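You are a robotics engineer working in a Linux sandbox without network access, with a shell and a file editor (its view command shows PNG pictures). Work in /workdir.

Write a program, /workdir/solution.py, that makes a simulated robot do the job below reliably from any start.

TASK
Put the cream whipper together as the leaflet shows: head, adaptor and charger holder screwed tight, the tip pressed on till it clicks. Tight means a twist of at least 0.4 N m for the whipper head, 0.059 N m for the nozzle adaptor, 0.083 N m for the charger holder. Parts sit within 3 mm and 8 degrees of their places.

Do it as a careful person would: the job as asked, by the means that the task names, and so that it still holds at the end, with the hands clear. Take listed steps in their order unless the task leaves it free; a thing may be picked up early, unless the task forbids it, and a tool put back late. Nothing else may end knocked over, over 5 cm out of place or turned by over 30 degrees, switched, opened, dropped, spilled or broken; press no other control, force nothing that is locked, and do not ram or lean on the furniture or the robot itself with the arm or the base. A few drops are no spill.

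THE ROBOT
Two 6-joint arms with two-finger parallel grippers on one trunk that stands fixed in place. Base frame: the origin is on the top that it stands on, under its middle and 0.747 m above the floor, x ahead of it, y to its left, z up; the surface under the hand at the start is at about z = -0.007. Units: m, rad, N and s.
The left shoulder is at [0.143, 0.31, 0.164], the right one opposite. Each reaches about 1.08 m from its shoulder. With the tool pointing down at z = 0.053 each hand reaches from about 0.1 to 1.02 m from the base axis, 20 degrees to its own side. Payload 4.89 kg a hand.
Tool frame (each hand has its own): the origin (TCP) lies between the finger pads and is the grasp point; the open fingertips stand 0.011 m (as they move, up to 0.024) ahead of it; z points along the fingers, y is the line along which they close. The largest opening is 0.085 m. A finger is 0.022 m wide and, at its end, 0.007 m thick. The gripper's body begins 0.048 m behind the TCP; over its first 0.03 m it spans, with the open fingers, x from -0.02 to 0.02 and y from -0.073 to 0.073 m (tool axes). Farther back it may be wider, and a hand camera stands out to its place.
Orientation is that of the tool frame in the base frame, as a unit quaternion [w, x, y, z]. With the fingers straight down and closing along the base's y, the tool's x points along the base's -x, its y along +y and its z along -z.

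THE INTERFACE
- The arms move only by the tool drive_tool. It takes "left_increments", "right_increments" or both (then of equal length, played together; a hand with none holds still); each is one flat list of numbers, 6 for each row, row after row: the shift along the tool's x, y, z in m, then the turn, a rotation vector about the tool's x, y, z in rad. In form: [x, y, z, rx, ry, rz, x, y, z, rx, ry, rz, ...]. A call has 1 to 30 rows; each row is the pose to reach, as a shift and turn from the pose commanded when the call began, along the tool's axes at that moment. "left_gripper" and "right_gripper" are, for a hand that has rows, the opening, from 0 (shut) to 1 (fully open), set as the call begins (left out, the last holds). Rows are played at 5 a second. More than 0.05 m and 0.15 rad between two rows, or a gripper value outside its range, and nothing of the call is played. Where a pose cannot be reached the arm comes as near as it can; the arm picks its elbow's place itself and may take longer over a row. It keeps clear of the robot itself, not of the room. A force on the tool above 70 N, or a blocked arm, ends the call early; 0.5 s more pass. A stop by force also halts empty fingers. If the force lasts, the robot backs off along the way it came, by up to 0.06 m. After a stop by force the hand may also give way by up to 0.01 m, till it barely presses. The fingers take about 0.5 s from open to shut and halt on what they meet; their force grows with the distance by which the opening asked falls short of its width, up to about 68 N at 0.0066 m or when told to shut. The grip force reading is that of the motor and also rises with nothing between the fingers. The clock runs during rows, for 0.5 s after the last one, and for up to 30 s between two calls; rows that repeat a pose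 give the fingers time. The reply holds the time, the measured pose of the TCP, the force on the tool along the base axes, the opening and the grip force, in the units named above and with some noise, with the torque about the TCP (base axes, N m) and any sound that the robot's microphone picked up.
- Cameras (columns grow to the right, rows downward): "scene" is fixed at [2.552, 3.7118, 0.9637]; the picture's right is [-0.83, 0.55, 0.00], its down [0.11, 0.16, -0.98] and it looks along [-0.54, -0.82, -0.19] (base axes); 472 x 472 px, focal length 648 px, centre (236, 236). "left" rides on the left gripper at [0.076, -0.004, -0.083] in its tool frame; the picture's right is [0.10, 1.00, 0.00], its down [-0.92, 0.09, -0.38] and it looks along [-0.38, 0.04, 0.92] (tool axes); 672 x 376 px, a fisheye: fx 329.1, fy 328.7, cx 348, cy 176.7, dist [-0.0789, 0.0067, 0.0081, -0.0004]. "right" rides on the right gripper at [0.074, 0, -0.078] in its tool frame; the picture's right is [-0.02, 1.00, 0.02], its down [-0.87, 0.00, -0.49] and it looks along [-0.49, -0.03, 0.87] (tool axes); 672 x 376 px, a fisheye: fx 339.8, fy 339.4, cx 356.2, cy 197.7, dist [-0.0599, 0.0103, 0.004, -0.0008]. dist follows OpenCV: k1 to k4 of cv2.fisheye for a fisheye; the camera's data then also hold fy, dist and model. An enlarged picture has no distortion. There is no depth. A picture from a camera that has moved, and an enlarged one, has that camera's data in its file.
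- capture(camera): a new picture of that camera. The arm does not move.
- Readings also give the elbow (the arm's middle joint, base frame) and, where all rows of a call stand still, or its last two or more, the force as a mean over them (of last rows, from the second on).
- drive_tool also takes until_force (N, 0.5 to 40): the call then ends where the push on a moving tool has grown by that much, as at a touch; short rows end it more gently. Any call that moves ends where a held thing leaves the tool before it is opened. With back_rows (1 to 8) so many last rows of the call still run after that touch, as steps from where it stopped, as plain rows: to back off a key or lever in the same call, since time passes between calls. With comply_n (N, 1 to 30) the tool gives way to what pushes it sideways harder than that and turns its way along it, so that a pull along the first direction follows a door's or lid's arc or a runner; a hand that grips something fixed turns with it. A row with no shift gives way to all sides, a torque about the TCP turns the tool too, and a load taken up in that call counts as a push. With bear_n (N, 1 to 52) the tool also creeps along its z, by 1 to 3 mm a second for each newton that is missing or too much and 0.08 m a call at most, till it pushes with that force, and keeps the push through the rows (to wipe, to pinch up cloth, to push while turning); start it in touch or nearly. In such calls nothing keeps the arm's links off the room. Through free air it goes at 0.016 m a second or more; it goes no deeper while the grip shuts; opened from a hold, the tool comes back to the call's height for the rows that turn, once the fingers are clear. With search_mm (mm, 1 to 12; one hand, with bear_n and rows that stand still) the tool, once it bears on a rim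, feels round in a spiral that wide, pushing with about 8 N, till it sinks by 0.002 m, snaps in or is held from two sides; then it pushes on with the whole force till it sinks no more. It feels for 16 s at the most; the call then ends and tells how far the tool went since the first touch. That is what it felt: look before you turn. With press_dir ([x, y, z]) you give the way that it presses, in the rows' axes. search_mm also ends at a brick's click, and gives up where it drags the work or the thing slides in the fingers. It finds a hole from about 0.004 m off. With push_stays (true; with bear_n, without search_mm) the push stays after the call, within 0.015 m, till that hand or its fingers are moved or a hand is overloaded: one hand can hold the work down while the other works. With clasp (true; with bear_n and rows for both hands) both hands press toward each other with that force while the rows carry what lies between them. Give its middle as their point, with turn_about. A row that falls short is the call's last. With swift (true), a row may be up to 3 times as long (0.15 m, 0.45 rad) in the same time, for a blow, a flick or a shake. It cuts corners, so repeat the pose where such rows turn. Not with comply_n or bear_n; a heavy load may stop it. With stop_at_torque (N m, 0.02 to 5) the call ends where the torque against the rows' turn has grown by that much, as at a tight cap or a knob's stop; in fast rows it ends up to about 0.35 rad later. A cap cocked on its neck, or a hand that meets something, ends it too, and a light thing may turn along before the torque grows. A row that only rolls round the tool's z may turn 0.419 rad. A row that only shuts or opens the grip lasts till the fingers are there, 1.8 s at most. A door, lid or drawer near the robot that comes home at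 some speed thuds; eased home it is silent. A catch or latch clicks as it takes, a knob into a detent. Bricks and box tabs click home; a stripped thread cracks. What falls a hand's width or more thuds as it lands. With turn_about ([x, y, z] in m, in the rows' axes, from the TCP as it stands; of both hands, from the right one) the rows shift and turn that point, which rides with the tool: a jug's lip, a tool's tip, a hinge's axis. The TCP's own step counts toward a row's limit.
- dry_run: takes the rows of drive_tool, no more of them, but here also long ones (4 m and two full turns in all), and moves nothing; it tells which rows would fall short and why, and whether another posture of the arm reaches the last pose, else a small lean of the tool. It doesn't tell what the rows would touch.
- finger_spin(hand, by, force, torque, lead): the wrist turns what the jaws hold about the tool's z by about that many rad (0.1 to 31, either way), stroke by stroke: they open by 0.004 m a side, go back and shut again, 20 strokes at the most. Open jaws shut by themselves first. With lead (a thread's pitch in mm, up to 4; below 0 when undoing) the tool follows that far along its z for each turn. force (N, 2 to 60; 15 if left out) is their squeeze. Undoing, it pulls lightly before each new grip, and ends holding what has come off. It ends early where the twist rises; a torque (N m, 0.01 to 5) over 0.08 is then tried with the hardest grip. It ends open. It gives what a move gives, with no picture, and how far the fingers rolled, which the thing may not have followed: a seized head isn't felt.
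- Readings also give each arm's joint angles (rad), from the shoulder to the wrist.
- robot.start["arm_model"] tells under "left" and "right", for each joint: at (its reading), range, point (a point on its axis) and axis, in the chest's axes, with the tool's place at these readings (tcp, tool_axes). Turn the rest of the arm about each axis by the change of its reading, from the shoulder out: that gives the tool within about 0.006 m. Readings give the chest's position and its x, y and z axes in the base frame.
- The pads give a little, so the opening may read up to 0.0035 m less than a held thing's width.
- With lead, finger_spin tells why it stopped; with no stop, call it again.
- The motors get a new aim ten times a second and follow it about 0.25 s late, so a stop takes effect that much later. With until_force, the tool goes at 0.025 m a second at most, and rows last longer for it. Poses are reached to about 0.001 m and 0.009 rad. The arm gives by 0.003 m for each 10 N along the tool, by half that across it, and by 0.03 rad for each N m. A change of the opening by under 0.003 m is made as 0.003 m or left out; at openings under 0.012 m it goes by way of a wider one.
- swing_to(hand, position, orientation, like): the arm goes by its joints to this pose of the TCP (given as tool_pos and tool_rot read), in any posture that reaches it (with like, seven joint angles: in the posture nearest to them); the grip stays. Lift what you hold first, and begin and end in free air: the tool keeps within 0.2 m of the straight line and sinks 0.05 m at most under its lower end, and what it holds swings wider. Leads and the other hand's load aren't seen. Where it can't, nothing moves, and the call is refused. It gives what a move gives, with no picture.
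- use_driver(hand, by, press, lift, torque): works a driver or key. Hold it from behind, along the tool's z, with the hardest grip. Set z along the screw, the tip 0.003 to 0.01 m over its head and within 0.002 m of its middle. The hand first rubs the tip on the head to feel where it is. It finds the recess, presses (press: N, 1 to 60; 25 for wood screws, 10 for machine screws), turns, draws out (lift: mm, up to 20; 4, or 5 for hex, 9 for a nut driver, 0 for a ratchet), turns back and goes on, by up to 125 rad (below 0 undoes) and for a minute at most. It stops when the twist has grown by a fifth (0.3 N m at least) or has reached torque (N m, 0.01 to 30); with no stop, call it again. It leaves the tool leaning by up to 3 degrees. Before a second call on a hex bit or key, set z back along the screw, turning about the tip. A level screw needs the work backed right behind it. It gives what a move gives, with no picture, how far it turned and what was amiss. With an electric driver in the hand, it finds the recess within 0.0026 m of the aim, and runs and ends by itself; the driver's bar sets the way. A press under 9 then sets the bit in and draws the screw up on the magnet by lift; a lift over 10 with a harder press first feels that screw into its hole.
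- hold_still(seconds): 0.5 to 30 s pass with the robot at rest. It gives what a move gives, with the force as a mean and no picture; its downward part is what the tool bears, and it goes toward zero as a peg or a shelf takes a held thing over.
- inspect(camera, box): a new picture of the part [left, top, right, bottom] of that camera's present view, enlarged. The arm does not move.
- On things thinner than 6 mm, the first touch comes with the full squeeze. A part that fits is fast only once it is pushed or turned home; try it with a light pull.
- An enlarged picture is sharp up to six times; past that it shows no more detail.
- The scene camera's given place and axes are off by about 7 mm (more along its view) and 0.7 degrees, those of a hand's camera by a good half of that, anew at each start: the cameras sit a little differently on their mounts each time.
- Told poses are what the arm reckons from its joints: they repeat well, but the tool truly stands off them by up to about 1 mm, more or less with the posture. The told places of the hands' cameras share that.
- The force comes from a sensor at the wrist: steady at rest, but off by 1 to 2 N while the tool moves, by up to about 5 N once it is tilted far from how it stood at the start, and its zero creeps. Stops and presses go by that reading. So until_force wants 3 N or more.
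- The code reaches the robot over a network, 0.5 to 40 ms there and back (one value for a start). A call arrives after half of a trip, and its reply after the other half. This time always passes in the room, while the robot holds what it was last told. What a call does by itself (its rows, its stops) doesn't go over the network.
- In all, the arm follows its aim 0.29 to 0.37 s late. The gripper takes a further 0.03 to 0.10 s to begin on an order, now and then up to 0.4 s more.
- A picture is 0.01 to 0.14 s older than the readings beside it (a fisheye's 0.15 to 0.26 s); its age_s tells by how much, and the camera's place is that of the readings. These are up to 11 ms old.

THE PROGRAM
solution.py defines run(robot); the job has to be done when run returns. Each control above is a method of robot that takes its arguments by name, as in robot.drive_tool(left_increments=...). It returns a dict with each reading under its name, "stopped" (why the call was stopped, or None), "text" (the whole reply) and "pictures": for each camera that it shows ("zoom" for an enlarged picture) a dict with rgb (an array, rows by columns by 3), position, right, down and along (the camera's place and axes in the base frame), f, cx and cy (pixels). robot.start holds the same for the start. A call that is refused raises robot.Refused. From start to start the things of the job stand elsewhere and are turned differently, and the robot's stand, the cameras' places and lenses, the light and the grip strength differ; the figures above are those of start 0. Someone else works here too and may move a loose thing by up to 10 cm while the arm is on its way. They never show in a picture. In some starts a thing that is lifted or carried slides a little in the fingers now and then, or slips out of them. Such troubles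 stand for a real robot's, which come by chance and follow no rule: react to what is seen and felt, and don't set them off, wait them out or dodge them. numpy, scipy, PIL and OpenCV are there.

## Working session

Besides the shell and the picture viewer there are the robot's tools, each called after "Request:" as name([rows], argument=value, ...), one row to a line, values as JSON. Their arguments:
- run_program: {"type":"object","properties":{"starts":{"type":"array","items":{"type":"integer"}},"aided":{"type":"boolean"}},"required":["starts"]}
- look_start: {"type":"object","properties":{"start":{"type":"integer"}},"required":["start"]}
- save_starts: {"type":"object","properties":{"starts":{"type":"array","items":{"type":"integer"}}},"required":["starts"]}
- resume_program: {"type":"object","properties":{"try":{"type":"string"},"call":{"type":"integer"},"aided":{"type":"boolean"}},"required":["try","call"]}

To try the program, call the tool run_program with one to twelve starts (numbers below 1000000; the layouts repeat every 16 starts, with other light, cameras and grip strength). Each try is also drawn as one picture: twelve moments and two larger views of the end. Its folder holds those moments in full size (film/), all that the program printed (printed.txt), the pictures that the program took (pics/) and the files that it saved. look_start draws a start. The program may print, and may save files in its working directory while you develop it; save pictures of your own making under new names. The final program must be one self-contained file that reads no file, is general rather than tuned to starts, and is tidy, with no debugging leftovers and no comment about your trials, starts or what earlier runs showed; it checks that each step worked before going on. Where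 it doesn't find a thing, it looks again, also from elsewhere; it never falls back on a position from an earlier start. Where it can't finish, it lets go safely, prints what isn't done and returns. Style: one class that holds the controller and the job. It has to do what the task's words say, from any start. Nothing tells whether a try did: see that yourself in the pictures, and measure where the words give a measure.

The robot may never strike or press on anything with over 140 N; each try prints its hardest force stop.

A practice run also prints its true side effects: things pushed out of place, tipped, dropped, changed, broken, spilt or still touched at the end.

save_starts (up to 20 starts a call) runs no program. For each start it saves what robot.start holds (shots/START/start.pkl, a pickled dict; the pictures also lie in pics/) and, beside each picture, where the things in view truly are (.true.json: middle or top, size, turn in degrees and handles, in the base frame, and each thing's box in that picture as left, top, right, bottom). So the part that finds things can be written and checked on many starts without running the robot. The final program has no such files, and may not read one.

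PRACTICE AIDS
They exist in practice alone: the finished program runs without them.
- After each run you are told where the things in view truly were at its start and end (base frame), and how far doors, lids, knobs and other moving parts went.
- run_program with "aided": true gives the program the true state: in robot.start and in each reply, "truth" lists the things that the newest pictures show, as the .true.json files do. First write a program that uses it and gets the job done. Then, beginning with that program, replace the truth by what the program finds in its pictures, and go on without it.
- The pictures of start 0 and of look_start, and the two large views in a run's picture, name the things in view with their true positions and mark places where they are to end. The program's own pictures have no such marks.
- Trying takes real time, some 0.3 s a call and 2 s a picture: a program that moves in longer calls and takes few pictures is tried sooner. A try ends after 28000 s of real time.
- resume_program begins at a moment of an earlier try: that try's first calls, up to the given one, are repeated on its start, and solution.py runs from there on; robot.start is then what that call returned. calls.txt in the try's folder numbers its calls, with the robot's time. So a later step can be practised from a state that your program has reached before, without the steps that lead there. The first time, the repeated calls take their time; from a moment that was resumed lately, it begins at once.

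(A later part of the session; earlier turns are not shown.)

Request:
run_program(starts=[267,268,269,270,271,272])

```text
start 267: the program ran to its end; ended at 1280 s after 643 calls; force stops 0; side effects: none; picture: runs/115_start267/film.png
truly, at the start (base frame, m): whipper bottle middle [0.381, -0.519, 0.063], turned 163.0 degrees; head gasket middle [0.138, -0.193, 0.004], turned 2.0 degrees; valve piston middle [0.244, -0.372, 0.01], turned 175.0 degrees; gas charger middle [0.259, -0.31, 0.031], turned 62.0 degrees; whipper head middle [0.33, -0.274, 0.02], turned -19.0 degrees; nozzle adaptor middle [0.597, -0.329, 0.009], turned 172.0 degrees; charger holder middle [0.28, -0.144, 0.012], turned 22.0 degrees; piping tip middle [0.52, -0.273, 0.007], turned -26.0 degrees; leaflet middle [0.532, -0.011, 0.125], turned -52.0 degrees
truly, at the end (base frame, m): whipper bottle middle [0.202, 0.037, 0.063], turned -172.0 degrees; head gasket middle [0.202, 0.038, 0.125], turned -26.0 degrees; valve piston middle [0.191, 0.024, 0.157], turned 172.0 degrees; gas charger middle [0.212, 0.05, 0.174], turned 124.0 degrees; whipper head middle [0.192, 0.045, 0.135], turned 52.0 degrees; nozzle adaptor middle [0.191, 0.024, 0.162], turned 15.0 degrees; charger holder middle [0.212, 0.05, 0.18], turned 147.0 degrees; piping tip middle [0.191, 0.024, 0.193], turned -140.0 degrees
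Setback: the gasket is no longer where it was
The gasket is home.
The head takes a twist of 0.88 N m.
The head is home.
The piston is home.
The adaptor takes a twist of 0.26 N m.
The adaptor is home.
The charger is home.
The holder takes a twist of 0.20 N m.
The holder takes a twist of 0.40 N m.
The holder is home.
The tip has clicked home.
The whipper is put together.

start 268: the program ran to its end; ended at 1135 s after 547 calls; force stops 0; side effects: none; picture: runs/115_start268/film.png
truly, at the start (base frame, m): whipper bottle middle [0.195, -0.038, 0.054], turned 43.0 degrees; head gasket middle [0.066, -0.265, -0.004], turned -152.0 degrees; valve piston middle [0.294, -0.141, 0.003], turned -95.0 degrees; gas charger middle [0.131, -0.3, 0.0], turned 153.0 degrees; whipper head middle [0.231, -0.122, 0.012], turned 124.0 degrees; nozzle adaptor middle [0.372, -0.181, 0.001], turned -72.0 degrees; charger holder middle [0.195, -0.212, 0.004], turned -73.0 degrees; piping tip middle [0.334, -0.202, 0.0], turned 141.0 degrees; leaflet middle [0.473, 0.029, 0.117], turned -32.0 degrees; grey drying board middle [0.407, -0.31, -0.001], turned -57.0 degrees
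truly, at the end (base frame, m): whipper bottle middle [0.135, -0.106, 0.054], turned 39.0 degrees; head gasket middle [0.134, -0.106, 0.115], turned -1.0 degrees; valve piston middle [0.128, -0.09, 0.145], turned -100.0 degrees; gas charger middle [0.14, -0.12, 0.162], turned -51.0 degrees; whipper head middle [0.146, -0.102, 0.124], turned -69.0 degrees; nozzle adaptor middle [0.129, -0.091, 0.151], turned 93.0 degrees; charger holder middle [0.14, -0.12, 0.168], turned 166.0 degrees; piping tip middle [0.129, -0.09, 0.181], turned 120.0 degrees
The gasket is home.
The head takes a twist of 1.05 N m.
The head is home.
The piston is home.
The adaptor takes a twist of 0.25 N m.
The adaptor is home.
The charger is home.
The holder takes a twist of 0.31 N m.
The holder is home.
The tip has clicked home.
The whipper is put together.

start 269: the program ran to its end; ended at 1796 s after 1032 calls; force stops 0; side effects: none; picture: runs/115_start269/film.png
truly, at the start (base frame, m): whipper bottle middle [0.319, -0.37, 0.059], turned -122.0 degrees; head gasket middle [0.392, -0.142, 0.001], turned -123.0 degrees; valve piston middle [0.266, -0.394, 0.007], turned -127.0 degrees; gas charger middle [0.371, -0.28, 0.027], turned -166.0 degrees; whipper head middle [0.439, -0.257, 0.016], turned -125.0 degrees; nozzle adaptor middle [0.266, -0.248, 0.006], turned 28.0 degrees; charger holder middle [0.212, -0.151, 0.009], turned 152.0 degrees; piping tip middle [0.342, -0.524, 0.004], turned -175.0 degrees; leaflet middle [0.49, 0.02, 0.124], turned -34.0 degrees; grey drying board middle [0.515, -0.428, 0.004], turned -20.0 degrees
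truly, at the end (base frame, m): whipper bottle middle [0.24, -0.07, 0.059], turned -166.0 degrees; head gasket middle [0.24, -0.07, 0.121], turned -70.0 degrees; valve piston middle [0.251, -0.083, 0.152], turned -91.0 degrees; gas charger middle [0.229, -0.058, 0.169], turned 155.0 degrees; whipper head middle [0.23, -0.078, 0.131], turned 132.0 degrees; nozzle adaptor middle [0.251, -0.082, 0.157], turned 148.0 degrees; charger holder middle [0.229, -0.058, 0.175], turned 73.0 degrees; piping tip middle [0.251, -0.082, 0.188], turned -30.0 degrees
The gasket is home.
The head takes a twist of 0.96 N m.
The head is home.
The piston is home.
The adaptor takes a twist of 0.29 N m.
The adaptor is home.
The charger is home.
The holder takes a twist of 0.23 N m.
The holder takes a twist of 0.22 N m.
The holder takes a twist of 0.20 N m.
The holder takes a twist of 0.19 N m.
Setback: the holder is not home
The holder takes a twist of 0.21 N m.
The holder takes a twist of 0.33 N m.
The holder is home.
The tip has clicked home.
The whipper is put together.

start 270: the program ran to its end; ended at 2225 s after 1171 calls; force stops 0; side effects: none; picture: runs/115_start270/film.png
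truly, at the start (base frame, m): whipper bottle middle [0.216, -0.394, 0.06], turned 61.0 degrees; head gasket middle [0.29, -0.233, -0.003], turned 30.0 degrees; valve piston middle [0.305, -0.288, 0.004], turned 162.0 degrees; gas charger middle [0.364, -0.353, 0.026], turned -49.0 degrees; whipper head middle [0.22, -0.007, 0.014], turned -84.0 degrees; nozzle adaptor middle [0.141, -0.208, 0.002], turned -158.0 degrees; charger holder middle [0.112, -0.109, 0.005], turned 123.0 degrees; leaflet middle [0.494, -0.139, 0.12], turned -49.0 degrees; grey drying board middle [0.419, -0.336, 0.0], turned -29.0 degrees
truly, at the end (base frame, m): whipper bottle middle [0.26, 0.128, 0.06], turned 102.0 degrees; whipper head middle [0.264, 0.116, 0.136], turned -162.0 degrees; nozzle adaptor middle [0.277, 0.134, 0.165], turned 47.0 degrees; charger holder middle [0.244, 0.123, 0.185], turned 33.0 degrees; piping tip middle [0.277, 0.134, 0.197], turned 3.0 degrees
The gasket is home.
The head takes a twist of 1.04 N m.
The head is home.
Setback: the piston is not between the fingers
The piston is home.
The adaptor takes a twist of 0.17 N m.
The adaptor is home.
The charger is home.
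The holder takes a twist of 0.23 N m.
The holder takes a twist of 0.20 N m.
The holder takes a twist of 0.08 N m.
Setback: the holder is not tight
The holder takes a twist of 0.05 N m.
Setback: the holder is not tight
The holder takes a twist of 0.09 N m.
Setback: the holder is not tight
Setback: no camera gets near enough
Setback: no camera gets near enough
Setback: no camera gets near enough
Setback: no camera gets near enough
The holder takes a twist of 0.11 N m.
The holder is home.
The tip has clicked home.
The whipper is put together.

start 271: the program ran to its end; ended at 1115 s after 564 calls; force stops 0; side effects: none; picture: runs/115_start271/film.png
truly, at the start (base frame, m): whipper bottle middle [0.252, -0.029, 0.055], turned 156.0 degrees; head gasket middle [0.366, 0.275, -0.003], turned -7.0 degrees; valve piston middle [0.381, -0.22, 0.003], turned -132.0 degrees; gas charger middle [0.146, -0.111, 0.023], turned -2.0 degrees; whipper head middle [0.346, 0.087, 0.012], turned -116.0 degrees; nozzle adaptor middle [0.401, 0.097, 0.002], turned -77.0 degrees; charger holder middle [0.469, 0.204, 0.005], turned -172.0 degrees; piping tip middle [0.357, 0.0, 0.0], turned -20.0 degrees; leaflet middle [0.645, 0.063, 0.119], turned -104.0 degrees; grey drying board middle [0.305, -0.178, 0.0], turned -88.0 degrees
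truly, at the end (base frame, m): whipper bottle middle [0.25, -0.026, 0.055], turned 146.0 degrees; head gasket middle [0.251, -0.026, 0.116], turned -68.0 degrees; valve piston middle [0.238, -0.037, 0.147], turned -134.0 degrees; gas charger middle [0.262, -0.015, 0.164], turned 1.0 degrees; whipper head middle [0.242, -0.017, 0.126], turned 41.0 degrees; nozzle adaptor middle [0.238, -0.037, 0.153], turned -73.0 degrees; charger holder middle [0.262, -0.016, 0.17], turned -108.0 degrees; piping tip middle [0.238, -0.037, 0.183], turned -173.0 degrees
The gasket is home.
The head takes a twist of 0.84 N m.
The head is home.
The piston is home.
The adaptor takes a twist of 0.33 N m.
The adaptor is home.
The charger is home.
The holder takes a twist of 0.21 N m.
The holder takes a twist of 0.28 N m.
The holder is home.
The tip has clicked home.
The whipper is put together.

start 272: the program ran to its end; ended at 2059 s after 985 calls; force stops 0; side effects: whipper tip is still touched; picture: runs/115_start272/film.png
truly, at the start (base frame, m): whipper bottle middle [0.237, 0.254, 0.055], turned 110.0 degrees; head gasket middle [0.381, 0.367, -0.002], turned 44.0 degrees; valve piston middle [0.094, 0.23, 0.004], turned -58.0 degrees; gas charger middle [0.301, 0.168, 0.024], turned -29.0 degrees; whipper head middle [0.528, 0.337, 0.013], turned 60.0 degrees; nozzle adaptor middle [0.35, 0.117, 0.003], turned -27.0 degrees; charger holder middle [0.402, 0.275, 0.006], turned -10.0 degrees; leaflet middle [0.508, -0.038, 0.13], turned -145.0 degrees
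truly, at the end (base frame, m): whipper bottle middle [0.205, -0.035, 0.055], turned 80.0 degrees; whipper head middle [0.202, -0.046, 0.124], turned 163.0 degrees; nozzle adaptor middle [0.221, -0.039, 0.15], turned 14.0 degrees; charger holder middle [0.191, -0.03, 0.167], turned 111.0 degrees; piping tip middle [-0.014, -0.036, 0.066], turned 133.0 degrees
Setback: the left arm did not get through
The gasket is home.
The head takes a twist of 0.74 N m.
The head is home.
The piston is home.
The adaptor takes a twist of 0.16 N m.
The adaptor is home.
The charger is home.
The holder takes a twist of 0.24 N m.
The holder takes a twist of 0.24 N m.
The holder is home.
Setback: the left arm did not get through
Setback: the tip is nowhere to be seen
Setback: the left arm did not get through
Setback: the left arm did not get through
Setback: the left arm did not get through
Setback: the left arm did not get through
Setback: the left arm did not get through
Setback: the left arm did not get through
Setback: the left arm did not get through
Setback: the left arm did not get through
Setback: the left arm did not get through
Setback: the left arm did not get through
Setback: the left arm did not get through
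Setback: the left arm did not get through
Setback: the left arm did not get through
Setback: the left arm did not get through
Setback: the left arm did not get through
Setback: the left arm did not get through
Setback: the left arm did not get through
Setback: the left arm did not get through
Setback: the left arm did not get through
Setback: the left arm did not get through
Setback: the left arm did not get through
Setback: the left arm did not get through
Setback: the left arm did not get through
Setback: the left arm did not get through
Setback: the left arm did not get through
Setback: the left arm did not get through
Setback: the left arm did not get through
Setback: the left arm did not get through
Setback: the left arm did not get through
Setback: the left arm did not get through
Not done: tip not fitted.
```

```bash
cd /workdir; cmp solution.py runs/115_start272/solution.py && echo same_as_run
```

```text
same_as_run
```

View /workdir/runs/115_start272/film.png

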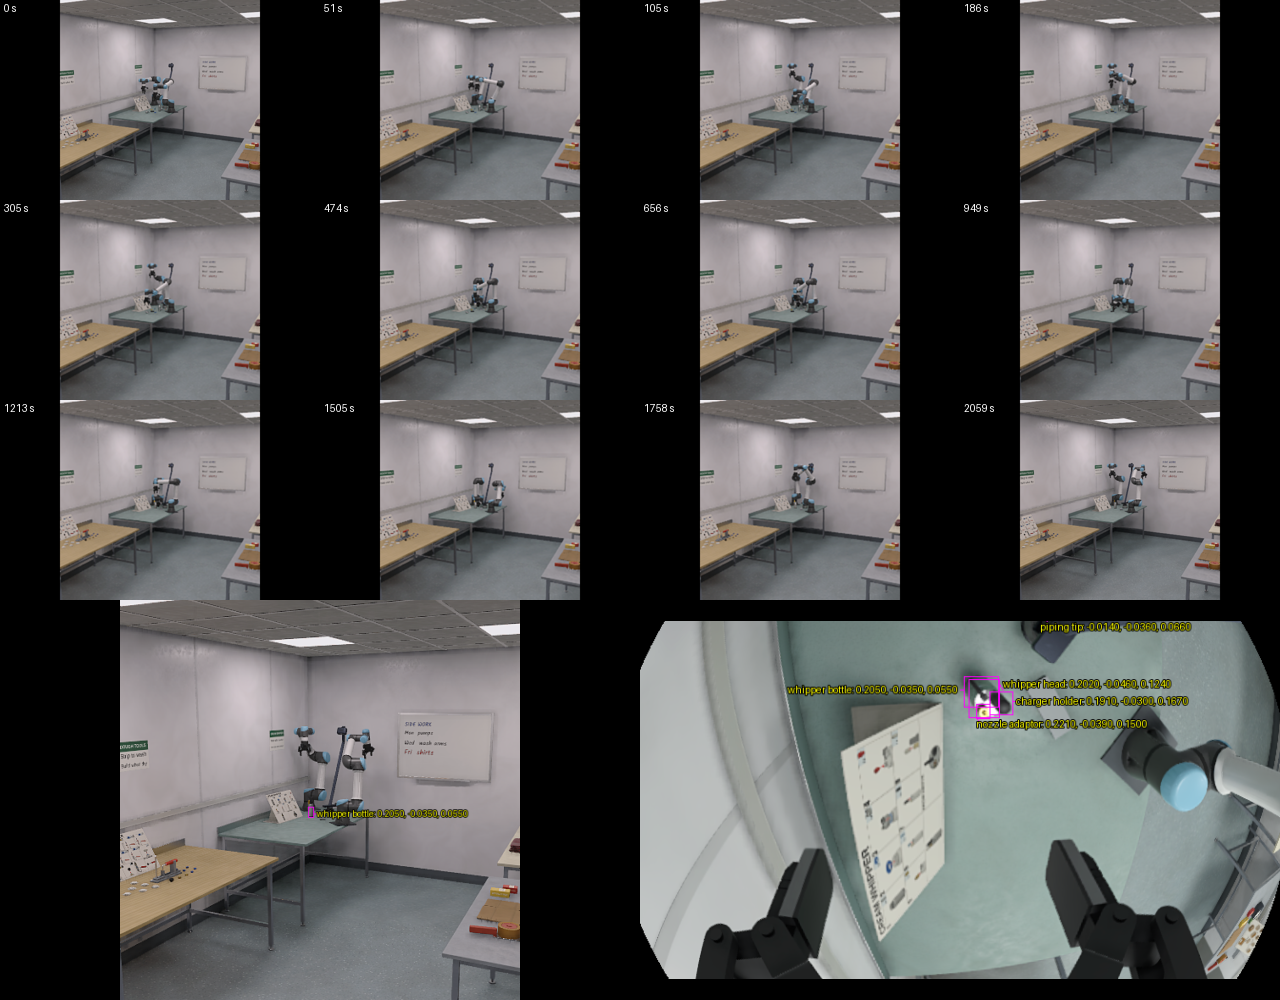

